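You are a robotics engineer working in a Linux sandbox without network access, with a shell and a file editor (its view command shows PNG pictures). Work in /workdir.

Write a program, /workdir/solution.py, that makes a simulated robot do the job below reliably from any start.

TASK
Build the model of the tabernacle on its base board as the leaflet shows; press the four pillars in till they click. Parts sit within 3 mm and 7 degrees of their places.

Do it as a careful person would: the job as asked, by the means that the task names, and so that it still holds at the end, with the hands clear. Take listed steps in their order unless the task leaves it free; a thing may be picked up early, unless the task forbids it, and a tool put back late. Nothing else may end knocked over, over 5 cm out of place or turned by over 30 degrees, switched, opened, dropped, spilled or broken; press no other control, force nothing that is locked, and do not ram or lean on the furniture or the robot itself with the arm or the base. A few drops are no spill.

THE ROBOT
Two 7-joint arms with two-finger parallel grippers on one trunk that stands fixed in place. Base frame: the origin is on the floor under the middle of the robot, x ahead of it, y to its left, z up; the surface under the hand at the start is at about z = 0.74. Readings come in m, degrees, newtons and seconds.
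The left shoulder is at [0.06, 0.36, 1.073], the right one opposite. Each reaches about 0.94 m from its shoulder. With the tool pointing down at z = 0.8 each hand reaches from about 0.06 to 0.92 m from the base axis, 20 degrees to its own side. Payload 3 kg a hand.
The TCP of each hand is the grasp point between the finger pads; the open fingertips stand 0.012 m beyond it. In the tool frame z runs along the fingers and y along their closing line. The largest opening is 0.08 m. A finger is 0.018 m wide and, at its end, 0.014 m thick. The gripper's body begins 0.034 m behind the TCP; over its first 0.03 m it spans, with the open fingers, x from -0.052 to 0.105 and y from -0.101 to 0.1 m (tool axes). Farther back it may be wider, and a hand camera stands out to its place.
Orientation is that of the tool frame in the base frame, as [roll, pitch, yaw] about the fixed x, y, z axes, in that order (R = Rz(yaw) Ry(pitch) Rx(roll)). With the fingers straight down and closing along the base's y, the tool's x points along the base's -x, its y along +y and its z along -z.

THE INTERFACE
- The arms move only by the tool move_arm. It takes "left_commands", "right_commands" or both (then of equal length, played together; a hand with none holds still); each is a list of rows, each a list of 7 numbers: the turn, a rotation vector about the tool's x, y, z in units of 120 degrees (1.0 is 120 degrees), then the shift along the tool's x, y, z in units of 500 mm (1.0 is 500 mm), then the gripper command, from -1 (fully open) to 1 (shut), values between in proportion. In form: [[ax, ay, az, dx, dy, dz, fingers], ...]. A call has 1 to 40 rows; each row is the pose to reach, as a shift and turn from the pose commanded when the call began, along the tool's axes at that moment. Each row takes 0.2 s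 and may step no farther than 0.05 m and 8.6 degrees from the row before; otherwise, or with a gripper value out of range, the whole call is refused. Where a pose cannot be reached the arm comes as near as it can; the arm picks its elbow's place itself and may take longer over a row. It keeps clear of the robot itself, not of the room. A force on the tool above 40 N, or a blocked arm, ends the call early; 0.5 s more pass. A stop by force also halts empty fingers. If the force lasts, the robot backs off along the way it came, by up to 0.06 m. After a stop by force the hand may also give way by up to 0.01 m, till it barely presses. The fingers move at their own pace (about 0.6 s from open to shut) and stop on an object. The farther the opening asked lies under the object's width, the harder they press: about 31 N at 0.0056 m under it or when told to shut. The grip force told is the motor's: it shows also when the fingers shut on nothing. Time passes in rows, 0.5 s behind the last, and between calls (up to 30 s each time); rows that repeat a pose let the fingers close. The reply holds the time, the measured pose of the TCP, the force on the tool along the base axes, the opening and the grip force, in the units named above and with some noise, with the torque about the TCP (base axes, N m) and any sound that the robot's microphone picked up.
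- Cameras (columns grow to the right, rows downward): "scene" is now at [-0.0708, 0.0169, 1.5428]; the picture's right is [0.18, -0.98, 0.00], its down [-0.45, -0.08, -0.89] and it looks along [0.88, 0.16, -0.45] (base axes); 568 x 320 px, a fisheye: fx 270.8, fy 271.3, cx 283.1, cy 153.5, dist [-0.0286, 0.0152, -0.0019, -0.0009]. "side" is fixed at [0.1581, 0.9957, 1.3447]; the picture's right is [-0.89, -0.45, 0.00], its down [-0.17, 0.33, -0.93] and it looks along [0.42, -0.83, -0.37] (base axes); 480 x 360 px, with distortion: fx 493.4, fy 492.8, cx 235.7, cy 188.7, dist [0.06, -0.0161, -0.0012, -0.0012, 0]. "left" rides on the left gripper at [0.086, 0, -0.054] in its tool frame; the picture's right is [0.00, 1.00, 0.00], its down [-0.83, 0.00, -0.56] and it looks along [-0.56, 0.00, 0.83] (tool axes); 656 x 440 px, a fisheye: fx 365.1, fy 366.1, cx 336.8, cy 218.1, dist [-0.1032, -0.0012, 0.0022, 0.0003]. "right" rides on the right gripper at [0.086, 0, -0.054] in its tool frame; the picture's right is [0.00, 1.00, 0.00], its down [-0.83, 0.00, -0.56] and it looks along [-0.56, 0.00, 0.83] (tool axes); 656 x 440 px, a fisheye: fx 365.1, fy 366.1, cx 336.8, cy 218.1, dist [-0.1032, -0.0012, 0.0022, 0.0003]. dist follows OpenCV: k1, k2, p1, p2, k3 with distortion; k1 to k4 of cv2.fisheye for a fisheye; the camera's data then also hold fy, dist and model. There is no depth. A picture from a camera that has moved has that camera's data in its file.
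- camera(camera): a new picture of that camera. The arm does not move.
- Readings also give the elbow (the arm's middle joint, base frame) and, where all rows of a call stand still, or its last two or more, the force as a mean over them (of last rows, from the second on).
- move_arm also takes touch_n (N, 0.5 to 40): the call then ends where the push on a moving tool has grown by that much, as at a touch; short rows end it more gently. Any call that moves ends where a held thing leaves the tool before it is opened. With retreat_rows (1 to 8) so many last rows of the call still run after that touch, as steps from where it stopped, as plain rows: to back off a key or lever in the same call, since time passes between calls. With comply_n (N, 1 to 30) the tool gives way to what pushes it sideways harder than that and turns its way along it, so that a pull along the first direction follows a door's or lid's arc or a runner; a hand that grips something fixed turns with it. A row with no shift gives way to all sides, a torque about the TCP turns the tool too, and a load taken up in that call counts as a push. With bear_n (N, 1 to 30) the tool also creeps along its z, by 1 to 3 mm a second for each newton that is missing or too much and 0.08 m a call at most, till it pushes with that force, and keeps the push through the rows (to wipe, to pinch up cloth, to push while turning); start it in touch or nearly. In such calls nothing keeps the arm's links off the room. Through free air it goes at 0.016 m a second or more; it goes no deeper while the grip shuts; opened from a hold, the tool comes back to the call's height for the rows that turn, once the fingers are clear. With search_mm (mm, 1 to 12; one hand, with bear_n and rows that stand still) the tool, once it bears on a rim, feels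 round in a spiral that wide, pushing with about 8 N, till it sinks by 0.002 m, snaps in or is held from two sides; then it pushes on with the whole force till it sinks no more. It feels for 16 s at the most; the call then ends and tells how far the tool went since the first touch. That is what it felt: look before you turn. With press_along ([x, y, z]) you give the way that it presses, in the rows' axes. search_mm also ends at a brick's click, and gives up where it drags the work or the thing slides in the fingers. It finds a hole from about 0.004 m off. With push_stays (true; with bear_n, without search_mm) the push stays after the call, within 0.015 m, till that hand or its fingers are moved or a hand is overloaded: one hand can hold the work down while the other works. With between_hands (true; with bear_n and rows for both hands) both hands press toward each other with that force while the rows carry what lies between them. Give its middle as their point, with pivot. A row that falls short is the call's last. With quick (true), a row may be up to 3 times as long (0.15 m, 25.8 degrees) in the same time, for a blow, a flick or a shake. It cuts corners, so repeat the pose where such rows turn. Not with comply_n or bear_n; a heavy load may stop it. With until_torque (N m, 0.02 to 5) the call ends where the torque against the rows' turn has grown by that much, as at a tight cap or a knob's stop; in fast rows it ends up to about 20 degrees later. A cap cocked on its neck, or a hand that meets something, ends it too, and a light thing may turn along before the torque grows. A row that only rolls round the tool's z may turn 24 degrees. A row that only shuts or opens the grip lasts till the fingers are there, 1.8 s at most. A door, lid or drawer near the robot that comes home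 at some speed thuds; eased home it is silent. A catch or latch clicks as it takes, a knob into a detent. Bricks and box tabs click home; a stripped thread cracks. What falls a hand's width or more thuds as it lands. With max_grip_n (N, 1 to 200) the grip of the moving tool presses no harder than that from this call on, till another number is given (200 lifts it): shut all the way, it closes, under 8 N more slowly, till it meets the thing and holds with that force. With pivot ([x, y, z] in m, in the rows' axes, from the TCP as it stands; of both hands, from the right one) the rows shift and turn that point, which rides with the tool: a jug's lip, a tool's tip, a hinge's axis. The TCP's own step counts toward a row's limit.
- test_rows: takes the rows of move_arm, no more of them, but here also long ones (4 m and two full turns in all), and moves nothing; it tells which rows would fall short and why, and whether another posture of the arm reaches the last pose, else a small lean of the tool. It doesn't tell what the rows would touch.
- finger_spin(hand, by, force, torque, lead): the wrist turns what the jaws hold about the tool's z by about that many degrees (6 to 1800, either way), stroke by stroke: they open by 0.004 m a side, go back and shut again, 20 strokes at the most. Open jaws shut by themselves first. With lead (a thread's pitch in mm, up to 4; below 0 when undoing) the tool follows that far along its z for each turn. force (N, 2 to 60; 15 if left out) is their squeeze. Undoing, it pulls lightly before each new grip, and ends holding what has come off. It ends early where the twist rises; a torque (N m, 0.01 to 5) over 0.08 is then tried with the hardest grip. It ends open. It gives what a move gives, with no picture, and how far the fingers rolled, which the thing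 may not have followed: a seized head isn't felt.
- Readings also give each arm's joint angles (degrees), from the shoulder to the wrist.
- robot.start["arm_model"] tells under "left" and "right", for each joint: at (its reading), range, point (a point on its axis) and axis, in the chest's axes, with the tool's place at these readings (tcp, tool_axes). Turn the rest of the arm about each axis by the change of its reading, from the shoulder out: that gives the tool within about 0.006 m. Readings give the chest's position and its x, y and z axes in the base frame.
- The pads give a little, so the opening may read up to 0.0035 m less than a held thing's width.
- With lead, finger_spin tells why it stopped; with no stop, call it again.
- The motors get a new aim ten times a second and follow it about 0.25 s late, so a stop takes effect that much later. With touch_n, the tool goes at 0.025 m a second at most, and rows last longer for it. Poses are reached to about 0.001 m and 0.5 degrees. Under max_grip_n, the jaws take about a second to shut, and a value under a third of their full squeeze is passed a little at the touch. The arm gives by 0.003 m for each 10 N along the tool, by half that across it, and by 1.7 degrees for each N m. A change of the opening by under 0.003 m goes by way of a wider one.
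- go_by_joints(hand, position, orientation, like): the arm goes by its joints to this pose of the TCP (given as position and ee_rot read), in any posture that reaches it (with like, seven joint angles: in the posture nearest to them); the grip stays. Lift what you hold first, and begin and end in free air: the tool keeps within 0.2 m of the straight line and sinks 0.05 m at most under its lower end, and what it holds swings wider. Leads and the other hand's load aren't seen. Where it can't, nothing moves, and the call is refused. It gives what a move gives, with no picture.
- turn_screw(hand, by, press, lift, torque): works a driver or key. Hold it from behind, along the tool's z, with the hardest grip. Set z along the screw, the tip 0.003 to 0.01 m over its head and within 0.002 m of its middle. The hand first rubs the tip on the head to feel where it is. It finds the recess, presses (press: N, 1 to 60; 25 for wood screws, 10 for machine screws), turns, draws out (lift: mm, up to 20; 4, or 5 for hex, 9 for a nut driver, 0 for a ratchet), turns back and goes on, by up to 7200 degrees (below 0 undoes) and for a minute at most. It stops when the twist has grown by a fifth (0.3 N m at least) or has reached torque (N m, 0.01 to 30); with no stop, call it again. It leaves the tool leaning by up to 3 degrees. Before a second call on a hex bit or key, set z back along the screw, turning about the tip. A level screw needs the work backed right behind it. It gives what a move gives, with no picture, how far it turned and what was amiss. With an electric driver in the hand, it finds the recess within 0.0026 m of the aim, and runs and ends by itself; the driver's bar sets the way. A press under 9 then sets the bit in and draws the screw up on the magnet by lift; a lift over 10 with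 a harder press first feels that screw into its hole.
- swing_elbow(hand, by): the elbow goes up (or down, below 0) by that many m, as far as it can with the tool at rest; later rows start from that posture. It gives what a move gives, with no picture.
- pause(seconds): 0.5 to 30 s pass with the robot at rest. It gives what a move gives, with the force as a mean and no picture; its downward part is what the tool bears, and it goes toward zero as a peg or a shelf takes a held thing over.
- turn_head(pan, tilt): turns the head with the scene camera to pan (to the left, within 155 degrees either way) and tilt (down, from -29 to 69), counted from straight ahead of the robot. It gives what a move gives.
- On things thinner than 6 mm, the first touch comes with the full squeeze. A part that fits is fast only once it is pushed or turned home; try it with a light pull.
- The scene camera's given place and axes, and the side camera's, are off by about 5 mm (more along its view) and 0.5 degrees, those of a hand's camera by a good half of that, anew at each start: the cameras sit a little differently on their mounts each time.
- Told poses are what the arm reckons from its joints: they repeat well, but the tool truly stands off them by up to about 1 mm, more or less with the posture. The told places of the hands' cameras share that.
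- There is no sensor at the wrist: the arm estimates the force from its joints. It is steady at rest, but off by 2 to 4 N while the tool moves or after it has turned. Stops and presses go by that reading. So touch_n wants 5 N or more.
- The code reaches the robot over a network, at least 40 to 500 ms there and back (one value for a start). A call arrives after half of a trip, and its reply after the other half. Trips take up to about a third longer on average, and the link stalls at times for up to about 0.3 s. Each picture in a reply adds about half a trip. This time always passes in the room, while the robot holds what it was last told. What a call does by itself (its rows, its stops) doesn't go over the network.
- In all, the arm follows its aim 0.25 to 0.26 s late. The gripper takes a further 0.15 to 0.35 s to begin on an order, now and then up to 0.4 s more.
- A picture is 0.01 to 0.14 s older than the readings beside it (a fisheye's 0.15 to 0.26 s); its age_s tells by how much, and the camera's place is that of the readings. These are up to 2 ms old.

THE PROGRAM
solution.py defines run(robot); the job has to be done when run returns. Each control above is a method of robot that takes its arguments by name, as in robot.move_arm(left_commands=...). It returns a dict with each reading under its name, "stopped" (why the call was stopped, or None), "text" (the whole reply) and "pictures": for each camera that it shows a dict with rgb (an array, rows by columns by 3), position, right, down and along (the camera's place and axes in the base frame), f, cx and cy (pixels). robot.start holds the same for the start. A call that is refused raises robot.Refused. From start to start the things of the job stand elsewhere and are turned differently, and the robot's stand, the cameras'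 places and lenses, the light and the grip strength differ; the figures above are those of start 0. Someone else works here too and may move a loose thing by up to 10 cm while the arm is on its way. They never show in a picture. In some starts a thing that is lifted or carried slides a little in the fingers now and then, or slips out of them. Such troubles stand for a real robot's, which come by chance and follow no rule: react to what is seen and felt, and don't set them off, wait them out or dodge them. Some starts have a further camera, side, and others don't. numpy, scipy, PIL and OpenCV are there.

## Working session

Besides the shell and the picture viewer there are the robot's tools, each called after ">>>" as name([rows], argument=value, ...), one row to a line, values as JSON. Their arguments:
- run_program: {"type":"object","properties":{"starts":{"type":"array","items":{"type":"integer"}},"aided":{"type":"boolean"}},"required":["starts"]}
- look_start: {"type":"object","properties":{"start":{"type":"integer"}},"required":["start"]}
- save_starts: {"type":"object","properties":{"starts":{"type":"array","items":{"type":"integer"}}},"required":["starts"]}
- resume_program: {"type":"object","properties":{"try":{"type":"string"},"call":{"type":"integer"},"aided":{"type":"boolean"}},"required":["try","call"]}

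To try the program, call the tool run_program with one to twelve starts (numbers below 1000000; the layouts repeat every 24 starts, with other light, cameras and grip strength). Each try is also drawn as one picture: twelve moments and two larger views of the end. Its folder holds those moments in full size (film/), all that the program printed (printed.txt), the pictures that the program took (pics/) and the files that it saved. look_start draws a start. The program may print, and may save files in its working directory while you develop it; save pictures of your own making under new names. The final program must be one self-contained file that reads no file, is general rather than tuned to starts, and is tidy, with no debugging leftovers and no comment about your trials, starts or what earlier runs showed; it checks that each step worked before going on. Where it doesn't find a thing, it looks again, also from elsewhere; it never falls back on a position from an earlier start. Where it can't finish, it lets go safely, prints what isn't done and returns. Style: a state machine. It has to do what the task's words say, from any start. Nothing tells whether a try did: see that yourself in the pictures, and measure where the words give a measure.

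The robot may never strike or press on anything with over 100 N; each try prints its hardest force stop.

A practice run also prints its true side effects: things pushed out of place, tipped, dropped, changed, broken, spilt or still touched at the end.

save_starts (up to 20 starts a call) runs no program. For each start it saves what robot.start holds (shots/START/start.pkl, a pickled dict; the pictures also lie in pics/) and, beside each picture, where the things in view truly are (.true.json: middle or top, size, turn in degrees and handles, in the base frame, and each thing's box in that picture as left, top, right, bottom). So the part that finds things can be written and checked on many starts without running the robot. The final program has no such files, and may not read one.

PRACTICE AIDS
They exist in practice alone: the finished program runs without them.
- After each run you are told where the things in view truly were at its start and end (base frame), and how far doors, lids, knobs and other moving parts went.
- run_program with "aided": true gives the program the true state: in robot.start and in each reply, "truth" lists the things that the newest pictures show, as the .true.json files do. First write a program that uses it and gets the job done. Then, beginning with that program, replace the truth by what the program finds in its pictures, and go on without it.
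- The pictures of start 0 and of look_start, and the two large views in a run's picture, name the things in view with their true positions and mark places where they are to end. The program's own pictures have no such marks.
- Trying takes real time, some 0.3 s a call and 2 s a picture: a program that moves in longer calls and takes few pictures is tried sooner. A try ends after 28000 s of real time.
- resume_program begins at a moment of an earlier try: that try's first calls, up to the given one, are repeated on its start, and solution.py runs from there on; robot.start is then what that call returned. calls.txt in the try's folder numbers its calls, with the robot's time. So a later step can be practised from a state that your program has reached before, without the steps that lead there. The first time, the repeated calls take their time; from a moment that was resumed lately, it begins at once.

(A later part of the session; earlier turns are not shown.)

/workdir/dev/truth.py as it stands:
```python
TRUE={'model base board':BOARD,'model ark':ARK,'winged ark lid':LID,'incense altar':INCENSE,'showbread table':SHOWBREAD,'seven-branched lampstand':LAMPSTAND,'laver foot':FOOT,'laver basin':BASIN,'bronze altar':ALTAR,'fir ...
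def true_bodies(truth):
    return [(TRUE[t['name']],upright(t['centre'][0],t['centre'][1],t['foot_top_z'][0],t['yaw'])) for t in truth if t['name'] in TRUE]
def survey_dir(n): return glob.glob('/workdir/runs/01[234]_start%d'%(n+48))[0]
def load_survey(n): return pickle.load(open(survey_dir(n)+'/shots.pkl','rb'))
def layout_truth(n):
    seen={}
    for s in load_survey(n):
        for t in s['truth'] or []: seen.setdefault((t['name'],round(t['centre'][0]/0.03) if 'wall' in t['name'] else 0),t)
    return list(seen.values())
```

```bash
cd /workdir; cat src/b_kit.py src/f_arm.py
```

```text
# ---------------------------------------------------------------- the kit

SIGNS = (-1, 1)
CORNERS = tuple(itertools.product(SIGNS, SIGNS))
BOARD_TOP, RECESS_FLOOR, SLOT_TOP, BAR, PIN_TIP = 19, 15, 30, 64, 91.5
SOCKETS = [(u, 46 * v) for u in (-82, 58) for v in SIGNS]
SLOTS = [(-126, 46 * v, 55.7, 12.6) for v in SIGNS] + [(-12, 46 * v, 107.7, 12.6) for v in SIGNS] + [(-164, 0, 12.6, 75.4)]
RACK_PITCH, RACK_FLOOR = 35, 5


class Kind:
    """A sort of thing.

    It has a look (solids), boxes that enclose it (x, y, long, wide, z0, z1), grips (the point between the pads, the
    direction of the closing line, the width there) and the number of ways it can be turned about z and be the same.
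    """

    def __init__(self, name, solids, boxes, grips=(), rough=(), turns=2, spacing=1.2, least=1):
        self.name, self.shape, self.grips, self.turns = name, Shape(solids, spacing * MM, least), grips, turns
        self.boxes, self.rough = Boxes.of(boxes), rough
        self.round = turns > 4
        self.height = self.shape.high[2]

    def yaws(self, step):
        """Turns about z that differ in how they look."""
        return np.arange(0, 360 / self.turns, step)


def squarely(z, along_x, along_y):
    return [((0, 0, z), 0, along_x), ((0, 0, z), 90, along_y)]


def anywhere(z, width, step=15):
    return [((0, 0, z), direction, width) for direction in range(0, 180, step)]


def askew(z):
    return [(roll, z) for roll in (-20, -10, 0, 10, 20)]


def horns(offset, z0, z1, paint):
    return [s for a, b in CORNERS for s in lathe(a * offset, b * offset, [(1.7, z0), (0.5, z1)], paint, 10)]


def make_board():
    solids = block(0, 0, 364, 150, 3, BOARD_TOP, 'wood') + spot(97.4, 0, 10.2, BOARD_TOP, 'recess')
    for recess in ((-126, 0, 19.5, 31.5), (-52, 0, 15.3, 15.3), (4.2, 20, 30.2, 17.5), (4, -20, 23.3, 15.3),
                   (149.8, 0, 42.4, 42.4)):
        solids += patch(*recess, BOARD_TOP, 'recess')
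    for u, v, long, wide in SLOTS:
        inner = np.array([long - 7, wide - 7])
        solids += block(u, v, long, wide, BOARD_TOP, SLOT_TOP - 1.5, 'hidden') + patch(u, v, *inner, SLOT_TOP - 1.5, 'hole')
        solids += fence(u, v, (long, wide), inner, inner + 3, SLOT_TOP - 1.5, SLOT_TOP, 'silver')
    for u, v in SOCKETS:
        solids += block(u, v, 17.8, 17.8, BOARD_TOP, SLOT_TOP - 0.5, 'recess') + patch(u, v, 17.8, 17.8, SLOT_TOP - 0.5, 'silver')
    boxes = [(0, 0, 364, 150, 0, BOARD_TOP)] + [(*slot, 0, SLOT_TOP) for slot in SLOTS]
    boxes += [(u, v, 18, 18, 0, SLOT_TOP) for u, v in SOCKETS]
    grips = [((u, 46 * v, 28), 90, 12.6) for u in (-31, -12, 30) for v in SIGNS]
    return Kind('base board', solids, boxes, grips, turns=1, spacing=3)


def make_rack():
    """The rack is too wide to hold; its grip puts the open fingers before its front end, to push it."""
    gaps = [(k * RACK_PITCH, 5.7 if k < 2 else 3.9) for k in range(-3, 4)]
    stops = [-121] + [x + side * gap / 2 for x, gap in gaps for side in SIGNS] + [121]
    solids = block(0, 0, 242, 90, 0, RACK_FLOOR, 'grey')
    for a, b in zip(stops[::2], stops[1::2]):
        solids += block((a + b) / 2, 0, b - a, 90, RACK_FLOOR, 13, 'grey')
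    for x, gap in gaps:
        solids += block(x, 0, gap, 89.9, RACK_FLOOR, 12.9, 'hole')
    return Kind('panel rack', solids, [(0, 0, 242, 90, 0, 13)], [((-134, 0, 11), 90, 36)], turns=1, spacing=4)


def make_holder():
    solids = block(0, 0, 76, 76, 0, 19.5, 'grey')
    for a, b in CORNERS:
        solids += spot(21 * a, 21 * b, 7.6, 19.5, 'hole')
    return Kind('pillar holder', solids, [(0, 0, 76, 76, 0, 19.5)], turns=4, spacing=3)


def make_leaflet():
    """The leaflet stands on its foot and leans back."""
    lean = turn('y', 24.3)
    sheet = Solid(*(apply(lean, rectangle(0.5, 0, 1, 422, z)) for z in (0, 350)), 'unknown')
    kind = Kind('leaflet', [sheet], [(110, 0, 110, 424, 0, 115)], turns=1, spacing=50)
    kind.boxes += Boxes.of([(30, 0, 60, 424, 0, 355)]).at(lean)
    return kind


def make_altar():
    solids = block(0, 0, 40, 40, 0, 21.8, 'bronze') + fence(0, 0, (40, 40), (29.6, 29.6), (29.6, 29.6), 21.8, 29, 'bronze')
    boxes = [(0, 0, 40, 40, 0, 29)] + [(17.8 * a, 17.8 * b, 3.6, 3.6, 29, 34) for a, b in CORNERS]
    return Kind('bronze altar', solids + horns(17.8, 29, 33.5, 'bronze'), boxes, squarely(17, 40, 40), askew(22), turns=4)


def make_foot():
    solids = lathe(0, 0, [(9, 0), (9, 12.9), (6.6, 17), (7, 19.2), (2.9, 19.2), (2.9, 24.3), (1.9, 25.5)], 'bronze')
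    return Kind('laver foot', solids, [(0, 0, 17, 17, 0, 19), (0, 0, 6, 6, 19, 26)], anywhere(12, 18), askew(13), turns=24)


def make_lampstand():
    solids = block(0, 0, 22, 14, 0, 14, 'gold') + lathe(0, 0, [(3.5, 14), (1.6, 19), (1.6, 44.7)], 'gold', 12)
    for k in range(-3, 4):
        solids += lathe(6 * k, 0, [(2.1, 44.7), (2.1, 48.5)], 'gold', 12)
    for k in (1, 2, 3):
        arc = [(6 * k * np.cos(a), 0, 39 - 6 * k * np.sin(a)) for a in np.linspace(0, np.pi, 2 * k + 3)]
        path = [(6 * k, 0, 44.7)] + arc + [(-6 * k, 0, 44.7)]
        for a, b in zip(path, path[1:]):
            solids += rod(a, b, 1.4, 'gold')
    return Kind('lampstand', solids, [(0, 0, 22, 14, 0, 14), (0, 0, 40, 4.2, 14, 49)], [((0, 0, 36), 90, 4)], [(0, 40)])


def make_showbread():
    solids = block(0, 0, 28, 16, 0, 5.7, 'gold') + block(0, 0, 30, 18, 15.4, 22.2, 'gold')
    for a, b in CORNERS:
        solids += block(11.5 * a, 5.5 * b, 3.8, 3.8, 5.7, 15.4, 'gold')
    for a in SIGNS:
        solids += lathe(7 * a, 0, [(5.4, 22.2), (5.4, 30.3)], 'bread')
    boxes = [(0, 0, 30, 18, 0, 22.2), (0, 0, 25, 11, 22, 31)]
    return Kind('showbread table', solids, boxes, squarely(15, 30, 18) + [((0, 0, 22), 90, 18)], [(0, 21)])


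def make_incense():
    solids = block(0, 0, 14, 14, 0, 26.6, 'gold') + block(0, 0, 16, 16, 26.6, 30.1, 'gold') + horns(6, 30.1, 34.5, 'gold')
    return Kind('incense altar', solids, [(0, 0, 16, 16, 0, 35)], squarely(22, 16, 16), [(0, 26)], turns=4)


def make_ark():
    solids = block(0, 0, 18, 30, 0, 11.6, 'gold') + fence(0, 0, (18, 30), (13, 24.2), (13, 24.2), 11.6, 25, 'gold')
    for a in SIGNS:
        solids += rod((10.2 * a, -27, 8.1), (10.2 * a, 27, 8.1), 1.3, 'gold')
    boxes = [(0, 0, 18, 30, 0, 25)] + [(10.2 * a, 0, 2.6, 54, 6.8, 9.4) for a in SIGNS]
    return Kind('ark', solids, boxes, squarely(17, 18, 30), askew(21))


def make_grate():
    solids = block(0, 0, 28, 28, 0, 5.1, 'coal') + lathe(0, 0, [(8.1, 5.1), (8.1, 19.1), (0.6, 27.7)], 'flame')
    return Kind('fire grate', solids, [(0, 0, 28, 28, 0, 5.1), (0, 0, 15, 15, 5, 28)], anywhere(15, 16.2), askew(16), turns=4)


def make_basin():
    solids = lathe(0, 0, [(7.8, 0), (13.1, 4.2), (16.1, 8.7), (16.1, 16)], 'bronze', 32)
    solids += hoop(14.6, 16.1, 16, 17.6, 'bronze') + spot(0, 0, 14.6, 16, 'water')
    return Kind('laver basin', solids, [(0, 0, 32, 20, 0, 17.6), (0, 0, 20, 32, 0, 17.6)], anywhere(10, 32.2), askew(14), turns=24)


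def make_lid():
    solids = block(0, 0, 10.7, 22.4, 0, 6.7, 'gold') + block(0, 0, 18, 30, 6.7, 9.7, 'gold')
    for b in SIGNS:
        solids += lathe(0, 10.3 * b, [(3.7, 9.7), (2.5, 19.4), (1.8, 21), (1, 24)], 'gold', 12)
    for a, b in CORNERS:
        tip = [(x, y, 25.2 + (4.5 - b * y) / 4) for x, y, _ in rectangle(4.6 * a, 4.5 * b, 2.2, 6.9, 0)]
        solids.append(Solid(rectangle(4.6 * a, 9.4 * b, 2.2, 6.9, 9.7), tip, 'gold'))
    return Kind('ark lid', solids, [(0, 0, 18, 30, 0, 9.7), (0, 0, 11.4, 28, 9.7, 26)], [((0, 0, 17), 0, 11.4)], [(0, 11), (0, 19)])


def make_pillar():
    profile = [(2.6, 0), (3.9, 1.9), (3.9, 9.8), (6, 9.8), (6, 73), (7.4, 78), (7.4, 79.5), (2.6, 79.5), (2.6, 88), (0.9, 91.5)]
    boxes = [(0, 0, 12, 12, 0, 73), (0, 0, 14, 14, 73, 80), (0, 0, 5, 5, 80, 92)]
    return Kind('pillar', lathe(0, 0, profile, 'gold'), boxes, anywhere(64, 14), turns=24, spacing=1.5)


def make_wall(name, length):
    solids = block(0, 0, length - 8, 5, 0, 10, 'gold') + block(0, 0, length, 4.6, 10, 75.6, 'gold')
    return Kind(name, solids, [(0, 0, length, 4.5, 0, 76)], [((0, 0, z), 90, 4.5) for z in (56, 62)], spacing=2, least=10)


def make_curtain(name, paint):
    solids = block(0, 0, 70, 2.9, 0, 64, paint) + block(0, 0, 112, 14, 64, 70.5, paint)
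    for a in SIGNS:
        solids += spot(46 * a, 0, 3.2, 70.5, 'hole')
    return Kind(name, solids, [(0, 0, 70, 2.9, 0, 64), (0, 0, 112, 14, 64, 70.5)], [((0, 0, 63), 90, 14)], spacing=2, least=6)


BOARD, RACK, HOLDER, LEAFLET = make_board(), make_rack(), make_holder(), make_leaflet()
ALTAR, FOOT, LAMPSTAND, SHOWBREAD = make_altar(), make_foot(), make_lampstand(), make_showbread()
INCENSE, ARK, GRATE, BASIN, LID, PILLAR = make_incense(), make_ark(), make_grate(), make_basin(), make_lid(), make_pillar()
SHORT_WALL, LONG_WALL, END_WALL = make_wall('short wall', 56), make_wall('long wall', 108), make_wall('end wall', 76)
SCREEN, VEIL = make_curtain('red screen', 'red'), make_curtain('purple veil', 'purple')
FURNITURE = (ALTAR, FOOT, LAMPSTAND, SHOWBREAD, INCENSE, ARK, GRATE, BASIN, LID)
CURTAINS = (SCREEN, VEIL)
PANELS = (SHORT_WALL, LONG_WALL, END_WALL) + CURTAINS
RACK_LOAD = (SHORT_WALL, LONG_WALL, END_WALL, SHORT_WALL, LONG_WALL, VEIL, SCREEN)


def spot_on(x, y, z, yaw=0):
    return upright(x * MM, y * MM, z * MM, yaw)


RACK_SPOTS = [spot_on(k * RACK_PITCH, 0, RACK_FLOOR, 90) for k in range(-3, 4)]
HOLDER_SPOTS = [spot_on(21 * a, 21 * b, 2) for a, b in CORNERS]


class Seat:
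    """A place for a part: the leaflet's step, what goes there, on which kind of host, where on it and how deep it goes in."""

    def __init__(self, step, kind, host, spot, depth):
        self.step, self.kind, self.host, self.spot, self.depth = step, kind, host, spot, depth * MM


def leaflet_seats():
    """The seats in the leaflet's order; within a step the far and the low parts come first."""
    recesses = ((ALTAR, 149.8, 0), (FOOT, 97.4, 0), (SHOWBREAD, 4.2, 20), (INCENSE, -52, 0), (ARK, -126, 0), (LAMPSTAND, 4, -20))
    seats = [Seat(2, kind, BOARD, spot_on(u, v, RECESS_FLOOR), 4) for kind, u, v in recesses]
    seats += [Seat(3, GRATE, ALTAR, spot_on(0, 0, 21.8), 7.2), Seat(3, BASIN, FOOT, spot_on(0, 0, 19.2), 6.3),
              Seat(3, LID, ARK, spot_on(0, 0, 18.3), 6.7)]
    seats += [Seat(4, PILLAR, BOARD, spot_on(u, v, 18.3), 11) for u, v in sorted(SOCKETS, key=lambda place: -place[1])]
    seats += [Seat(5, kind, BOARD, spot_on(u, v, 20, yaw), 10) for kind, u, v, yaw in (
        (SHORT_WALL, -126, 46, 0), (LONG_WALL, -12, 46, 0), (END_WALL, -164, 0, 90), (SHORT_WALL, -126, -46, 0),
        (LONG_WALL, -12, -46, 0))]
    return seats + [Seat(6, kind, BOARD, spot_on(u, 0, 33.8, 90), 12) for kind, u in ((SCREEN, 58), (VEIL, -82))]


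def loaded(kind, loads):
    """The shape of a kind with things at its spots."""
    solids = [solid.at(spot) for load, spot in loads for solid in load.shape.solids]
    return Shape(kind.shape.solids + solids, 1.0)


# ---------------------------------------------------------------- the hand

PAD_POINT, FINGERTIP, WIDEST = 7 * MM, 12 * MM, 80 * MM
CAMERA_AT, CAMERA_SLANT = np.array([86, 0, -54]) * MM, 34
DOWN = turn('y', 180)
HAND = Boxes.of([(0, 0, 48, 202, -50, -34), (0, 0, 64, 206, -150, -50), (-39, 0, 26, 36, -82, -42), (92, 0, 42, 44, -90, -44),
                 (60, 0, 60, 44, -110, -80), (0, 0, 92, 92, -290, -150)])


def finger_boxes(gap):
    return Boxes.of([(0, side * (gap / MM + inner + outer) / 2, wide, outer - inner, z0, z1) for side in SIGNS
                     for wide, inner, outer, z0, z1 in ((18, 0, 14.5, -8, 12), (19, 3, 20, -15, -8), (21, 6, 26.5, -34, -15))])


@functools.lru_cache(maxsize=None)
def hand_shape(gap):
    """What the hand hides from its camera at an opening in mm."""
    solids = block(0, 0, 41, 208, -100, -34, 'hidden')
    for side in SIGNS:
        rings = [rectangle(0, side * (gap / 2 + (inner + outer) / 2), wide, outer - inner, z) for z, wide, inner, outer in (
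            (12.5, 18.5, -0.3, 15), (-8, 18.5, -0.3, 17), (-8.5, 18.5, 4, 17), (-22, 22, 8, 27.5), (-34, 22, 8, 27.5))]
        solids += [Solid(a, b, 'hidden') for a, b in zip(rings, rings[1:])]
    return Shape(solids, 1.0)


# ---------------------------------------------------------------- the arms

class Kinematics:
    """Where an arm's links are at given joint angles (in radians), and the angles that reach a pose."""

    SEEDS = np.radians([[swing, 35, twist - 0.8 * swing, 110, 0, 40, roll]
                        for swing in (-10, 15, 40, 60) for twist in (0, 20) for roll in (-160, -90, 0, 80)])
    RADII = np.array([65, 65, 70, 70, 70, 60, 60]) * MM

    def __init__(self, start, side):
        model, chest = start['arm_model'][side], np.array(start['chest position'])
        self.at, self.limits = np.radians(model['at']), np.radians(model['range']) + (0.06, -0.06)
        self.points, self.axes = np.array(model['point']) + chest, unit(np.array(model['axis']))
        self.crosses = [np.cross(np.eye(3), axis) for axis in self.axes]
        self.tool = shift(*model['tcp'] + chest)
        self.tool[:3, :3] = Rotation.from_matrix(np.transpose(model['tool_axes'])).as_matrix()
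        self.inward = 1 if side == 'right' else -1

    def forward(self, joints):
        """For rows of joint angles: the tool's poses, and the joints' points and axes."""
        poses, points, axes = np.tile(np.eye(4), (len(joints), 1, 1)), [], []
        for point, axis, cross, angle in zip(self.points, self.axes, self.crosses, (joints - self.at).T[..., None, None]):
            points.append(poses[:, :3, :3] @ point + poses[:, :3, 3])
            axes.append(poses[:, :3, :3] @ axis)
            poses[:, :3, :3] = poses[:, :3, :3] @ (np.eye(3) + np.sin(angle) * cross + (1 - np.cos(angle)) * (cross @ cross))
            poses[:, :3, 3] = points[-1] - poses[:, :3, :3] @ point
        return poses @ self.tool, np.stack(points, 1), np.stack(axes, 1)

    def solve(self, target, joints, any_roll=False):
        """Those solutions for the pose that are found from these rows of joint angles.

        With any_roll, the last joint stops at its limit where the pose asks for more.
        """
        limits = np.r_[self.limits[:6], [(-np.inf, np.inf)]] if any_roll else self.limits
        for _ in range(30):
            poses, points, axes = self.forward(joints)
            twist = Rotation.from_matrix(target[:3, :3] @ poses[:, :3, :3].transpose(0, 2, 1)).as_rotvec()
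            errors = np.c_[target[:3, 3] - poses[:, :3, 3], 0.3 * twist]
            reached = np.linalg.norm(errors, axis=1) < 0.3 * MM
            if reached.all():
                break
            slopes = np.concatenate([np.cross(axes, poses[:, None, :3, 3] - points), 0.3 * axes], 2)
            steps = (slopes @ np.linalg.solve(slopes.transpose(0, 2, 1) @ slopes + 2e-4 * np.eye(6), errors[..., None]))[..., 0]
            joints = np.clip(joints + steps / np.maximum(1, np.abs(steps).max(1, keepdims=True) / 0.4), *limits.T)
        return np.clip(joints[reached], *self.limits.T)

    def clearance(self, joints, obstacles):
        """For rows of joint angles, how far the links from the elbow to the wrist stay from the obstacles."""
        _, points, axes = self.forward(joints)
        elbow, wrist = points[:, 3], points[:, 4]
        balls = [elbow + 0.055 * axes[:, 3], elbow - 0.055 * axes[:, 3]] + [elbow + k * (wrist - elbow) for k in (0.25, 0.5, 0.75)]
        balls += [wrist, wrist + 0.15 * (elbow - wrist) + 0.075 * self.inward * axes[:, 5]]
        return (obstacles.distance(np.stack(balls, 1)) - self.RADII).min(1)

    def posture(self, target, obstacles, near=None):
        """A plain posture for the pose that keeps off the obstacles and the joints' limits, or None."""
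        joints = self.solve(target, self.SEEDS if near is None else np.r_[self.SEEDS, near[None]])
        if not len(joints):
            return None
        room = self.clearance(joints, obstacles)
        slack = np.minimum(joints - self.limits[:, 0], self.limits[:, 1] - joints).min(1)
        cost = 0.3 * np.abs(joints[:, 4]) + 0.2 * np.abs(joints[:, 2]) + 15 * (0.08 - room).clip(0) + 3 * (0.15 - slack).clip(0)
        cost += 0 if near is None else 0.1 * np.abs(joints - near).sum(1)
        best = np.argmin(cost + 100 * (room < 0.012))
        return joints[best] if room[best] >= 0.012 else None

    def stretch(self, tools):
        """About how far the wrist is from the shoulder at these tool poses; 0.719 m is the most there is."""
        along = tools[..., :3, 2]
        sight = tools[..., :3, 3] - 0.207 * along - self.points[0]
        ahead = np.sum(sight * along, -1)
        return np.hypot(ahead, np.sqrt(np.sum(sight ** 2, -1) - ahead ** 2) - 0.088)

    def roll(self, tools):
        """About how far the last joint is from the middle of its range at these tool poses, in degrees."""
        along = tools[..., :3, 2]
        across = np.cross(UP, tools[..., :3, 3] - 0.207 * along - self.points[0])
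        angle = np.arctan2(np.sum(across * tools[..., :3, 0], -1), np.sum(across * tools[..., :3, 1], -1))
        return (np.degrees(self.inward * angle - self.limits[6].mean()) + 180) % 360 - 180


class Dropped(Exception):
    """What the hand held has left it."""


class Blocked(Exception):
    """A move could not be made as planned."""


class Arm:
    """One arm with its hand and camera. While it holds a thing, width is that thing's width between the pads."""

    def __init__(self, robot, side):
        self.robot, self.side, self.kinematics = robot, side, Kinematics(robot.start, side)
        self.mount, self.balances = np.eye(4), []
        self.opening, self.width, self.sounds = WIDEST, None, []
        self.rest = shift(0.40, -0.35 * self.kinematics.inward, 1.07) @ DOWN
        self.read(robot.start)

    def read(self, reply):
        self.pose = shift(*reply[f'{self.side}_position'])
        self.pose[:3, :3] = Rotation.from_euler('xyz', reply[f'{self.side}_ee_rot'], degrees=True).as_matrix()
        self.joints = np.radians(reply[f'{self.side}_joint angles'])
        self.gap, self.force = reply[f'{self.side}_finger_gap'], np.array(reply[f'{self.side}_ft_force'])
        self.stopped = reply.get('stopped')
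        heard = ' '.join(line for line in reply.get('text', '').splitlines() if line.startswith('heard'))
        self.sounds += re.findall('snap|pop', heard.replace('click', 'snap'))
        if self.width and ('left the tool' in (self.stopped or '') or self.gap < 0.3 * self.width):
            self.width = None
            raise Dropped

    def send(self, sixes, **options):
        rows = [[*map(float, six[3:] / 120), *map(float, six[:3] / 0.5), 1 - 2 * self.opening / WIDEST] for six in sixes]
        self.read(self.robot.move_arm(**{f'{self.side}_commands': rows}, **options))

    def step(self, target, speed=0.1, **options):
        """One straight move toward the pose, at a speed in m/s; says whether it ran to its end."""
        six = six_of(inverse(self.pose) @ target)
        count = int(min(38, max(np.linalg.norm(six[:3]) / (0.2 * speed), np.linalg.norm(six[3:]) / 5))) + 1
        self.send([six * min(1, row / count) for row in range(1, count + 2)], **options)
        return not self.stopped

    def move(self, target, speed=0.1, point=None):
        """Goes straight to the pose. The arm stands in steps of 1 mm; it tries for the best one for a point of the tool."""
        for within in (2, 2, 2) if point is None else (0.35, 0.5, 0.6, 0.7, 0.8):
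            if not self.step(target, speed):
                raise Blocked(self.stopped)
            miss = (self.pose - target)[:3] @ np.r_[np.zeros(3) if point is None else point, 1] / MM
            if max(np.hypot(*miss[:2]), abs(miss[2]) - 0.5, apart(self.pose, target)[1] - 0.5) < within:
                return
        if np.linalg.norm(miss) > 3:
            raise Blocked('the pose is out of reach')

    def feel(self, target, force=7.0, speed=0.012):
        """Goes straight toward the pose till it is there or something is firmly in the way; tells how far short it is."""
        for _ in range(8):
            before = self.pose
            if self.step(target, speed, touch_n=force) or apart(before, self.pose)[0] < 0.5 * MM:
                break
        return apart(self.pose, target)[0]

    def swing(self, target, joints):
        angles = Rotation.from_matrix(target[:3, :3]).as_euler('xyz', degrees=True)
        try:
            self.read(self.robot.go_by_joints(hand=self.side, position=target[:3, 3].tolist(), orientation=angles.tolist(),
                                              like=np.degrees(joints).tolist()))
        except self.robot.Refused as refusal:
            raise Blocked(str(refusal))
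        if self.stopped:
            raise Blocked(self.stopped)

    def open(self, gap):
        self.opening, self.width = min(gap, WIDEST), None
        self.send([np.zeros(6)] * 3)

    def shut(self, least, most):
        """Closes on a thing, and says whether one of a width in this range is held."""
        self.opening = 0.0
        self.send([np.zeros(6)] * 4)
        self.width = self.gap if max(least - 3 * MM, 1.5 * MM) < self.gap < most + 2 * MM else None
        return self.width is not None

    def look(self):
        self.read(self.robot.pause(seconds=0.5))
        picture = self.robot.camera(camera=self.side)['pictures'][self.side]
        gains = balance_of(picture) if len(self.balances) < 5 else None
        self.balances += [] if gains is None else [gains]
        return View(self.side, picture, self.pose, self.gap, self.mount, np.median(self.balances or [np.ones(3)], 0))
```

```bash
cd /workdir; cat src/e_scene.py; cat dev/build.py; ls dev
```

```text
# ---------------------------------------------------------------- what is known of the scene

TABLE_TOP = 0.74
ON_TABLE = spread_of((4, 4, 0.7), (0.2, 0.2, 8))
IN_HOST = spread_of((2, 2, 0.5), (3, 3, 2))
IN_RACK = spread_of((1.5, 0.7, 0.5), (3, 0.1, 0.7))
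LOADS = {BOARD: [], RACK: list(zip(RACK_LOAD, RACK_SPOTS)), HOLDER: [(PILLAR, spot) for spot in HOLDER_SPOTS]}
LANDMARKS = {BOARD: (['wood'], BOARD_TOP), RACK: (['grey', 'gold', 'red', 'purple'], 30), HOLDER: (['grey', 'gold'], 19)}


class Thing:
    """A thing on the table. Its host is what it stands in, and its seat is set once it is known to sit in the model."""

    def __init__(self, kind, pose, host=None):
        self.kind, self.pose, self.host, self.seat = kind, pose, host, None
        self.home, self.detours = pose, 0

    @property
    def body(self):
        return Body(self.kind.shape, self.pose)

    @property
    def boxes(self):
        return self.kind.boxes.at(self.pose)

    @property
    def root(self):
        return self.host.root if self.host else self

    def rides_on(self, other):
        return self is other or (self.host is not None and self.host.rides_on(other))


class Scene:
    """The table, the fixed things round it and the things on it. A thing that is lost or in a hand has no pose."""

    def __init__(self):
        self.top, self.low, self.high, self.things = TABLE_TOP, None, None, []
        self.table, self.room = None, Boxes.of([])
        self.unknown = Boxes.of([(800, 0, 600, 1600, 0, TABLE_TOP / MM + 100)])

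    def all(self, kind):
        return [thing for thing in self.things if thing.kind is kind]

    def one(self, kind):
        return next(iter(self.all(kind)), None)

    def present(self, without=()):
        return [thing for thing in self.things if thing.pose is not None and thing not in without]

    def riders(self, thing):
        return [other for other in self.present() if other.rides_on(thing)]

    def bodies(self, without=()):
        return [thing.body for thing in self.present(without)] + [self.table]

    def obstacles(self, without=()):
        placed = (thing.boxes if thing.kind is LEAFLET else thing.boxes.columns() for thing in self.present(without))
        return sum(placed, self.room + self.unknown)

    def move(self, thing, pose):
        """Gives a thing a new pose, and all that rides on it with it."""
        change = nudge(six_of(pose @ inverse(thing.pose)))
        for other in self.riders(thing):
            other.pose = change @ other.pose

    @contextlib.contextmanager
    def supposing(self, thing, pose):
        before = [(other, other.pose) for other in self.riders(thing)]
        self.move(thing, pose)
        yield
        for other, pose in before:
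            other.pose = pose

    def inside(self, points, margin=0.0):
        return np.all((points[..., :2] > self.low + margin) & (points[..., :2] < self.high - margin), -1)

    def evidence(self, views, without=()):
        bodies = self.bodies(without)
        return [Evidence(view, bodies) for view in views]

    def confirm(self, views, thing, reach=5, more=()):
        """Refines the pose of a thing, and first that of what it stands in; says whether it is seen about there."""
        if thing.host and not self.confirm(views, thing.host, reach, more) and thing.host.host is None:
            return False
        start = thing.pose
        if thing.kind in FURNITURE and not thing.host and lean_of(start) < 5 and reach > 3:
            yaws = yaw_of(start) + thing.kind.yaws(15 if thing.kind.round else 9) - (0 if thing.kind.round else 180 / thing.kind.turns)
            match = locate(self.evidence(views, [thing]), thing.kind.shape, start[:3, 3], self.top, yaws, 0.012)
            if match.share < 0.1:
                return False
            start, reach = match.pose, 2.5
        spread = ON_TABLE if not thing.host else IN_RACK if thing.host.kind is RACK else IN_HOST
        fit = best_fit(views, Body(thing.kind.shape, start), self.bodies([thing]) + list(more), spread, reach)
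        if fit.quality > 0.25:
            self.move(thing, fit.pose)
        return fit.quality > 0.25

    def find_table(self, views):
        """Finds the table top. The room's wall stands at its right edge, and unknown things on the table to its left."""
        evidence = [Evidence(view, []) for view in views]
        plan = Plan(evidence, self.top, [PAINT['table']])
        patches = plan.patches(cv2.medianBlur(plan.gain, 5) > 0.22)
        if not patches:
            return False
        self.low, self.high = np.concatenate(patches).min(0), np.concatenate(patches).max(0)
        (front, right), (_, left), top = self.low / MM, self.high / MM, self.top / MM
        slab = (front + 260, (left + right) / 2, 520, left - right, top - 30, top)
        self.table = Body(Shape(block(*slab, 'table'), 1.0), np.eye(4))
        self.room = Boxes.of([slab, (front + 200, left + 400, 600, 800, top - 30, top),
                              (600, right - 105, 1600, 200, 0, 2500), (front - 500, right - 70, 740, 200, 0, 2500),
                              (front + 625, 0, 200, 2000, 0, 2500)])
        plan = Plan(evidence, self.top, [PAINT['paper']])
        beside = (Plan.POINTS[..., 1] > self.high[1] + 0.02) & (Plan.POINTS[..., 0] > self.low[0] - 0.02)
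        for patch in plan.patches(beside & (plan.count > 0) & (plan.gain < 0.15)):
            low, high = patch.min(0) / MM, patch.max(0) / MM
            self.room += Boxes.of([(*(low + high) / 2, *(high - low), top, top + 100)])
        return bool(np.all(self.high - self.low > (0.15, 0.5)))

    def find_stand(self, views, kind):
        """Finds the board, the rack or the holder, with all that it carries, by its paints, its silhouette and its edges."""
        stand = self.one(kind)
        riders = self.riders(stand) if stand else []
        loads = [(thing.kind, inverse(stand.pose) @ thing.pose) for thing in riders if thing is not stand] if stand else LOADS[kind]
        shape, evidence, (paints, height) = loaded(kind, loads), self.evidence(views, riders), LANDMARKS[kind]
        plan = Plan(evidence, self.top + height * MM, [PAINT[paint] for paint in paints])
        matches = [locate(evidence, shape, place, self.top, np.arange(0, 360 / (1 if stand else kind.turns), 8), 0.4 * shape.radius)
                   for place in plan.peaks(1.2 * shape.radius, 3, self.inside(Plan.POINTS))]
        best = max(matches, key=lambda match: match.gain, default=None)
        if best is None or best.share < 0.15:
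            return False
        if not stand:
            stand = Thing(kind, best.pose)
            self.things += [stand] + [Thing(load, best.pose @ spot, stand) for load, spot in loads]
        fits = []
        for yaw in (0, 180) if kind is BOARD else (0,):
            self.move(stand, best.pose @ turn('z', yaw))
            fits.append(Fit(views, stand.body, self.bodies([stand]), ON_TABLE, 8))
        self.move(stand, max(fits, key=lambda fit: fit.quality).pose)
        return True

    def find_leaflet(self, views):
        """Finds the leaflet's foot: the long line behind the board where the table ends and white paper begins."""
        board = self.one(BOARD)
        evidence = [Evidence(view, [board.body]) for view in views]
        blue, white = (Plan(evidence, self.top, [PAINT[paint]]).gain > 0.2 for paint in ('table', 'paper'))
        line = Plan.POINTS[np.roll(blue, 1, 0) & np.roll(white, -1, 0) & self.inside(Plan.POINTS, 0.03)]
        line = line[(line[:, 0] > board.pose[0, 3]) & (np.abs(line[:, 1] - board.pose[1, 3]) < 0.3)]
        if len(line) < 60:
            return False
        line = line[np.abs(line[:, 0] - np.median(line[:, 0])) < 0.012]
        slope, offset = np.polyfit(line[:, 1], line[:, 0], 1)
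        middle = np.percentile(line[:, 1], (1, 99)).mean()
        self.things = [thing for thing in self.things if thing.kind is not LEAFLET]
        self.things.append(Thing(LEAFLET, upright(offset + slope * middle, middle, self.top, -np.degrees(slope))))
        return True

    def find_furniture(self, views):
        """Gives each small part that is missing the likeliest of the unexplained patches on the table."""
        missing = [thing for thing in self.things if thing.kind in FURNITURE and thing.pose is None]
        evidence = self.evidence(views)
        paints = {solid.paint for thing in missing for solid in thing.kind.shape.solids} - {PAINT['coal'], PAINT['bread']}
        places = Plan(evidence, self.top + 0.012, paints).peaks(0.03, len(missing) + 4, self.inside(Plan.POINTS, -0.005))
        matches = [(thing, match_standing(evidence, thing.kind.shape, place, self.top, thing.kind.yaws(15), 0.016))
                   for thing in missing for place in places]
        for thing, match in sorted(matches, key=lambda pair: -pair[1].gain):
            if match.share < 0.12 or thing.pose is not None:
                continue
            if all(np.linalg.norm(match.pose[:2, 3] - other.pose[:2, 3]) > 0.022 for other in self.present()):
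                thing.pose = locate(evidence, thing.kind.shape, match.pose[:3, 3], self.top, thing.kind.yaws(15), 0.008).pose
# build.py [dev [run call [experiment.py]]]
import sys,glob,pickle,base64
src=''.join(open(f).read() for f in sorted(glob.glob('/workdir/src/*.py')))
if len(sys.argv)>1:
    res=None
    if len(sys.argv)>3:
        d=pickle.load(open('/workdir/runs/'+sys.argv[2]+'/dump.pkl','rb'))['ckpt']; c=max(k for k in d if k<=int(sys.argv[3]))
        res=(c,base64.b64encode(pickle.dumps(d[c])).decode()); print('resume at call',c)
    src+='\nRESUME=%r\n'%(res,)+open('/workdir/dev/wrap.py').read()
    if len(sys.argv)>4: src+='\n'+open(sys.argv[4]).read()+'\nBuilder.run=experiment\n'
open('/workdir/solution.py','w').write(src); compile(src,'s','exec')
base.py
build.py
cal15.pkl
colstat.py
colstat2.py
colstat3.py
dry.py
dry2.py
e1.py
e2.py
e3.py
e4.py
e5.py
e6.py
e7.py
e8.py
e9.py
ed.py
fitboard.py
fitleaf.py
fitpart.py
fitpil.py
handview.py
kin.py
lg.py
lib.py
maps.py
models0.py
p1.py
p2.py
p3.py
p4.py
p5.py
pics.py
scene0.pkl
scene1.pkl
scene10.pkl
scene11.pkl
scene12.pkl
scene13.pkl
scene14.pkl
scene15.pkl
scene16.pkl
scene17.pkl
scene18.pkl
scene19.pkl
scene2.pkl
scene20.pkl
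scene21.pkl
scene22.pkl
scene23.pkl
scene3.pkl
scene4.pkl
scene5.pkl
scene6.pkl
scene7.pkl
scene8.pkl
scene9.pkl
sheet.py
sheet2.py
show.py
t1.py
t10.py
t11.py
t12.py
t13.py
t14.py
t15.py
t16.py
t17.py
t18.py
t2.py
t3.py
t4.py
t5.py
t6.py
t7.py
t8.py
t9.py
truth.py
wrap.py
x1.py
x2.py
```

```bash
cd /workdir; cat dev/wrap.py; cat dev/lib.py; cat dev/pics.py; cat dev/ed.py
```

```text
# ======== dev wrapper ========
import pickle, time, traceback, io, sys
np.set_printoptions(precision=1, suppress=True, linewidth=200)
_LOG=open('log.txt','w'); _SHOTS=[]; _B=[]; _CALLS=[0]; _T=[0]; _TRUTH=[None]
_KINDS={k.name:k for k in (BOARD,RACK,HOLDER,LEAFLET,PILLAR)+FURNITURE+PANELS}
def log(*a): print(*a,file=_LOG,flush=True)
def _snap_scene(b):
    sc=b.scene; T=sc.things
    return dict(low=sc.low,high=sc.high,room=(sc.room.frames,sc.room.halves),things=[(t.kind.name,t.pose,T.index(t.host) if t.host else None,b.seats.index(t.seat) if t.seat else None,t.home,t.detours) for t in T],
        mounts=[a.mount for a in b.arms],bal=[list(a.balances) for a in b.arms],prep=list(b.preparations),held=b.held,open=[a.opening for a in b.arms],
        move=b.move and dict(thing=T.index(b.move.thing),grip=b.move.grip,goal=b.move.goal.pose,side=b.move.arm.side))
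class _Robot:
    def __init__(s,r): s._r=r; s.start=r.start; s.Refused=r.Refused
    def __getattr__(s,name):
        f=getattr(s._r,name)
        def g(**kw):
            _CALLS[0]+=1
            try: rep=f(**kw)
            except s.Refused as e: log('   REFUSED',name,e); raise
            _T[0]=rep.get('t',_T[0])
            if name=='camera':
                _TRUTH[0]=rep.get('truth'); b=_B[0]; a=[a for a in b.arms if a.side==kw['camera']][0]
                _SHOTS.append(dict(call=_CALLS[0],side=a.side,pic=rep['pictures'][a.side],p=a.pose[:3,3],R=a.pose[:3,:3],gap=a.gap,truth=rep.get('truth'),state=_snap_scene(b),tag=b._state))
                log('   pic',len(_SHOTS)-1,'call',_CALLS[0])
            heard=[l for l in rep.get('text','').splitlines() if l.startswith('heard')]
            if rep.get('stopped') or heard: log('   call',_CALLS[0],name,'stopped:',(rep.get('stopped') or '')[:90],*heard)
            return rep
        return g
_Fit=Fit
class Fit(_Fit):
    def __init__(s,views,body,others,spread,reach,frame=None):
        _Fit.__init__(s,views,body,others,spread,reach,frame)
        name=[k for k,v in _KINDS.items() if v.shape is body.shape]
        log('   fit',name[0] if name else '?','hand' if frame is not None else '','r%.0f q%.2f'%(reach,s.quality),s.six[:3]*1e3,s.six[3:6],'n%d'%sum(o.worth.sum() for o in s.outlines))
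_locate=locate
def locate(*a):
    m=_locate(*a); log('   locate share %.2f'%m.share); return m
_cal=calibrate
def calibrate(*a):
    r=_cal(*a); log('   calibrate',len(a[0]),six_of(r[0])*[1e3,1e3,1e3,1,1,1],'z %.1f q %.2f'%(r[1][2,3]*1e3,r[2])); return r
_feel=Arm.feel
def _f(s,*a,**k):
    r=_feel(s,*a,**k); b=_B[0]
    if b.held is not None: log('   feel ->',(s.pose@b.held-b.move.goal.pose)[:3,3]*1e3,'F',s.force,'gap %.1f'%(s.gap*1e3))
    return r
Arm.feel=_f
_shut=Arm.shut
def _s(s,l,w):
    r=_shut(s,l,w); log('   shut %.1f for %.1f'%(s.gap*1e3,w*1e3)); return r
Arm.shut=_s
_step=Arm.step
def _st(s,target,*a,**k):
    d0=six_of(inverse(target)@s.pose); r=_step(s,target,*a,**k); d=six_of(inverse(target)@s.pose)
    if r and not k: _STEPS.append((_CALLS[0],d0,d))
    return r
Arm.step=_st; _STEPS=[]
_CKPT={}
def _wrap(name):
    f=getattr(Builder,name)
    def g(s):
        s._state=name; t0=time.process_time()
        if name=='choose': _CKPT[_CALLS[0]]=_snap_scene(s)
        m=s.move
        log('%s call %d t %.0f'%(name.upper(),_CALLS[0],_T[0]))
        r=f(s)
        if name=='choose' and s.move:
            m=s.move; T=m.thing.pose@m.grip
            log('  => %s %s %s cost %.1f slant %.0f open %.0f/%.0f at %s to %s (%.0fs)'%(m.arm.side,m.thing.kind.name,'SLIDE' if m.slides else 'seat' if m.goal.seat else 'ASIDE',m.cost,np.degrees(np.arccos(min(1,-T[2,2]))),m.width*1e3,m.opening*1e3,m.thing.pose[:3,3]*1e3,m.goal.pose[:3,3]*1e3,time.process_time()-t0))
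        return r
    setattr(Builder,name,g)
for _st in State: _wrap(_st.value)
_setback=Builder.setback
def _sb(s,what,state): log('SETBACK',what); print('[%d]'%_CALLS[0],end=' '); return _setback(s,what,state)
Builder.setback=_sb
def _restore(b,d):
    sc=b.scene; sc.low,sc.high=d['low'],d['high']; sc.room=Boxes(*d['room']); sc.unknown=Boxes.of([])
    c=np.round(sc.room.frames[0,:3,3]*1e3,3); h=sc.room.halves[0]*1e3
    sc.table=Body(Shape(block(c[0],c[1],2*h[0],2*h[1],c[2]-h[2],c[2]+h[2],'table'),1.0),np.eye(4))
    sc.things[:]=[Thing(_KINDS[t[0]],t[1]) for t in d['things']]
    for t,(k,p,h,s,home,det) in zip(sc.things,d['things']):
        t.host=None if h is None else sc.things[h]; t.seat=None if s is None else b.seats[s]; t.home=home; t.detours=det
    for a,m,bal,o in zip(b.arms,d['mounts'],d['bal'],d['open']): a.mount,a.balances,a.opening=m,bal,o
    b.preparations={k:v for k,v in b.preparations.items() if k in d['prep']}
def run(robot):
    b=Builder(_Robot(robot)); _B.append(b); t0=time.time()
    if RESUME:
        import base64
        _CALLS[0]=RESUME[0]; _restore(b,pickle.loads(base64.b64decode(RESUME[1]))); b.survey=lambda: State.CHOOSE
    try: b.run()
    except Exception: print(traceback.format_exc()[-1500:]); log(traceback.format_exc())
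    finally:
        for s in _SHOTS: s['pic']=dict(s['pic'],rgb=cv2.imencode('.png',np.asarray(s['pic']['rgb']))[1])
        pickle.dump(dict(shots=_SHOTS,ckpt=_CKPT,steps=_STEPS,end=_snap_scene(b)),open('dump.pkl','wb'))
        print('calls %d sim %.0f s real %.0f s open seats %d'%(_CALLS[0],_T[0],time.time()-t0,len(b.open_seats())))
import glob,pickle,os,time
_root=os.path.dirname(os.path.dirname(os.path.abspath(__file__)))
for _f in sorted(glob.glob(_root+'/src/*.py')): exec(compile(open(_f).read(),_f,'exec'))
np.set_printoptions(precision=3, suppress=True, linewidth=200)
def pose_of(p,R):
    T=np.eye(4); T[:3,:3]=R; T[:3,3]=p; return T
def view_of(s,mount=np.eye(4),bal=1): return View(s["side"],s["pic"],pose_of(s["p"],s["R"]),s.get("gap",0.08),mount,bal)
def draw(view,outs,poses,sc=2.5,crop=None,gain=1.2):
    im=np.clip(view.rgb*gain,0,255).astype(np.uint8)[...,::-1]
    x0,y0=0,0
    if crop is not None:
        x0,y0,x1,y1=crop; im=cv2.copyMakeBorder(im,300,300,300,300,0)[y0+300:y1+300,x0+300:x1+300]
    im=cv2.resize(im,None,fx=sc,fy=sc,interpolation=cv2.INTER_CUBIC)
    for o,P in zip(outs,poses):
        if not len(o.index): continue
        px=view.project(apply(P,o.points)); m=o.misses(inverse(view.pose)@P)
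        for p,w,mm in zip(px,o.weight,m):
            c=(0,255,0) if (w>0 and abs(mm)<1) else (0,0,255)
            cv2.circle(im,tuple(int(round(v*16)) for v in (p-[x0,y0]+0.5)*sc-0.5),16,c,-1,cv2.LINE_AA,4)
    return im
def tile(ims,cols):
    h=max(i.shape[0] for i in ims); w=max(i.shape[1] for i in ims); rows=-(-len(ims)//cols)
    M=np.zeros((rows*h,cols*w,3),np.uint8)
    for k,i in enumerate(ims): M[(k//cols)*h:(k//cols)*h+i.shape[0],(k%cols)*w:(k%cols)*w+i.shape[1]]=i
    return M
def repoint(solids,origin):
    # sample points of a re-dimensioned shape
    E=[[(a,b) for a,b,*_ in s.edges()] for s in solids]
    A=np.array([E[int(i)][int(n)][0] for i,n,_ in origin]); B=np.array([E[int(i)][int(n)][1] for i,n,_ in origin])
    return A+(B-A)*origin[:,2:3]
exec(open(_root+'/dev/truth.py').read())
KINDS={k.name:k for k in (BOARD,RACK,HOLDER,LEAFLET,PILLAR)+FURNITURE+PANELS}
_D={}
def load_dump(run):
    if run not in _D:
        d=pickle.load(open(('/workdir/runs/'+run)+'/dump.pkl','rb'))
        for s in d['shots']: s['pic']['rgb']=cv2.imdecode(s['pic']['rgb'],1)
        _D[run]=d
    return _D[run]
def scene_of(d):
    sc=Scene(); seats=leaflet_seats()
    if d['low'] is None: return sc
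    sc.low,sc.high=d['low'],d['high']; sc.room=Boxes(*d['room']); sc.unknown=Boxes.of([])
    c=sc.room.frames[0,:3,3]*1e3; h=sc.room.halves[0]*1e3
    sc.table=Body(Shape(block(c[0],c[1],2*h[0],2*h[1],c[2]-h[2],c[2]+h[2],'table'),1.0),np.eye(4))
    sc.things[:]=[Thing(KINDS[t[0]],t[1]) for t in d['things']]
    for t,(k,p,h,s,home,det) in zip(sc.things,d['things']):
        t.host=None if h is None else sc.things[h]; t.seat=None if s is None else seats[s]; t.home=home; t.detours=det
    return sc
def shot_view(run,i):
    D=load_dump(run); s=D['shots'][i]; k=0 if s['side']=='right' else 1
    return view_of(s,D['end']['mounts'][k],np.median(D['end']['bal'][k] or [np.ones(3)],0))
# pics.py run "indices" [cols] [scale] [o] : montage of dumped shots; o = overlay the model as known AFTER that shot
import sys; sys.path.insert(0,'dev')
from lib import *
run=sys.argv[1]; D=load_dump(run); idx=list(eval(sys.argv[2]+',')); idx=[i for x in idx for i in (x if hasattr(x,'__iter__') else [x])]
cols=int(sys.argv[3]) if len(sys.argv)>3 else 3; sc_=float(sys.argv[4]) if len(sys.argv)>4 else 1; ims=[]
for i in idx:
    if i>=len(D['shots']): break
    v=shot_view(run,i); s=D['shots'][i]; outs=[];poses=[]
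    if len(sys.argv)>5:
        st=s['state'] if sys.argv[5]=='b' else (D['shots'][i+1]['state'] if i+1<len(D['shots']) else D['end']); sc=scene_of(st); B=[t.body for t in sc.present() if t.kind is not LEAFLET]
        if st['held'] is not None: B.append(Body(sc.things[st['move']['thing']].kind.shape,v.tool@st['held']))
        for b in B: outs.append(Outline(v,b,[x for x in B if x is not b]+[v.hand,sc.table]).search(b.pose,2)); poses.append(b.pose)
    im=np.ascontiguousarray(draw(v,outs,poses,sc_)); cv2.putText(im,'%d %s c%d'%(i,s['tag'],s['call']),(5,18),0,0.6,(0,255,255),2); ims.append(im)
cv2.imwrite('v/m.png',tile(ims,cols))
def sub(path,a,b,cnt=1):
    path='/workdir/'+(path if '/' in path else __import__('glob').glob('/workdir/src/'+path+'*')[0][9:])
    s=open(path).read(); assert a in s,(path,a); open(path,'w').write(s.replace(a,b,cnt))
```

```bash
cd /workdir; python3 dev/lg.py 023_start72 0 400 s | cut -c1-260 | head -40; grep -n "grip on" -B12 runs/023_start75/log.txt | head -60 | cut -c1-220
```

```text
87 right bronze altar seat cost 0.2 slant 0 [0.3 1.5 0.5]
121 left ark ASIDE cost 5.7 slant 0 [0.1 -0.3 0.9]
147 left long wall SLIDE cost 3.0 slant 0
165 left laver foot ASIDE cost 11.0 slant 35 !!SETBACK a move ended early: the pose is out of reach RECOVER175 SEARCH177
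180 left laver foot ASIDE cost 11.5 slant 35 !!SETBACK a move ended early: the pose is out of reach RECOVER188 SEARCH190
193 left laver foot ASIDE cost 11.5 slant 35 [0 -0.1 0.6]
221 right laver foot seat cost 0.7 slant 0 [0.6 1.3 -0.9]
253 right showbread table seat cost 3.3 slant 0 [0.6 0.6 0]
288 right incense altar seat cost 0.1 slant 0 [0.7 -0.5 -0.6]
318 right ark seat cost 0.8 slant 10 [0.1 0.8 0.1]
354 right lampstand seat cost 0.0 slant 0 [0.5 0 0]
385 right fire grate seat cost 3.8 slant 0
305-   fit laver foot  r2 q0.63 [ 0.1 -0.1  0. ] [ 0.3 -0.6 -0. ] n13
306-   fit laver basin  r2 q0.78 [0.1 0.1 0. ] [-1.2  0.8  0. ] n231
307-CHOOSE call 375 t 488
308-  => right ark lid seat cost 2.3 slant 20 open 11/33 at [ 837. -419.  740.] to [800.5  20.7 774. ] (0s)
309-APPROACH call 375 t 488
310-   pic 64 call 381
311-   locate share 0.63
312-   fit ark lid  r2 q0.70 [ 0.4  0.9 -0.1] [-0.   0.   0.6] n139
313-GRASP call 381 t 501
314-   pic 65 call 385
315-   fit ark lid  r2 q0.75 [-0.2 -0.9  0.4] [0. 0. 0.] n164
316-   shut 16.6 for 11.4
317:SETBACK the grip on the ark lid is not as it should be
318-CHOOSE call 391 t 513
319-  => right ark lid seat cost 2.3 slant 20 open 11/33 at [ 836.1 -417.8  740.3] to [800.5  20.7 774. ] (0s)
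320-APPROACH call 391 t 513
321-   pic 66 call 394
322-   locate share 0.65
323-   fit ark lid  r2 q0.75 [ 0.2 -0.   0.1] [ 0.  -0.  -0.3] n138
324-GRASP call 394 t 515
325-   pic 67 call 398
326-   fit ark lid  r2 q0.74 [-0.2  0.2  0.4] [ 0.   0.  -0.1] n162
327-   shut 16.6 for 11.4
328:SETBACK the grip on the ark lid is not as it should be
329-CHOOSE call 404 t 527
330-  => right ark lid seat cost 2.3 slant 20 open 11/33 at [ 835.9 -417.8  740.5] to [800.5  20.7 774. ] (0s)
331-APPROACH call 404 t 527
332-   pic 68 call 407
333-   locate share 0.63
334-   fit ark lid  r2 q0.72 [-0.3 -0.3  0.1] [ 0.   0.  -0.5] n139
335-GRASP call 407 t 529
336-   pic 69 call 411
337-   fit ark lid  r2 q0.73 [ 0.1 -0.3  0.3] [-0.  -0.   0.4] n162
338-   shut 16.6 for 11.4
339:SETBACK the grip on the ark lid is not as it should be
340-CHOOSE call 418 t 542
341-  => right ark lid seat cost 2.3 slant 20 open 11/33 at [ 836.5 -417.1  740.4] to [800.5  20.7 774. ] (0s)
342-APPROACH call 418 t 542
343-   pic 70 call 421
344-   locate share 0.65
345-   fit ark lid  r2 q0.73 [-0.4  0.2  0.1] [ 0. -0. -1.] n142
346-GRASP call 421 t 544
347-   pic 71 call 425
348-   fit ark lid  r2 q0.72 [-0.1  0.   0.2] [ 0.  0. -0.] n160
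349-   shut 16.6 for 11.4
350:SETBACK the grip on the ark lid is not as it should be
351-CHOOSE call 430 t 555
352-  => right ark lid seat cost 2.3 slant 20 open 11/33 at [ 836.1 -416.5  740.4] to [800.5  20.7 774. ] (0s)
353-APPROACH call 430 t 555
354-   pic 72 call 433
355-   locate share 0.64
356-   fit ark lid  r2 q0.75 [ 0.2 -0.2  0.1] [0.  0.  0.2] n140
357-GRASP call 433 t 557
358-   pic 73 call 437
359-   fit ark lid  r2 q0.74 [0.  0.1 0.4] [ 0.   0.  -0.2] n159
360-   shut 16.6 for 11.4
361:SETBACK the grip on the ark lid is not as it should be
362-CHOOSE call 443 t 569
363-  => right ark lid seat cost 2.3 slant 20 open 11/33 at [ 836.3 -416.4  740.4] to [800.5  20.7 774. ] (0s)
364-APPROACH call 443 t 569
```

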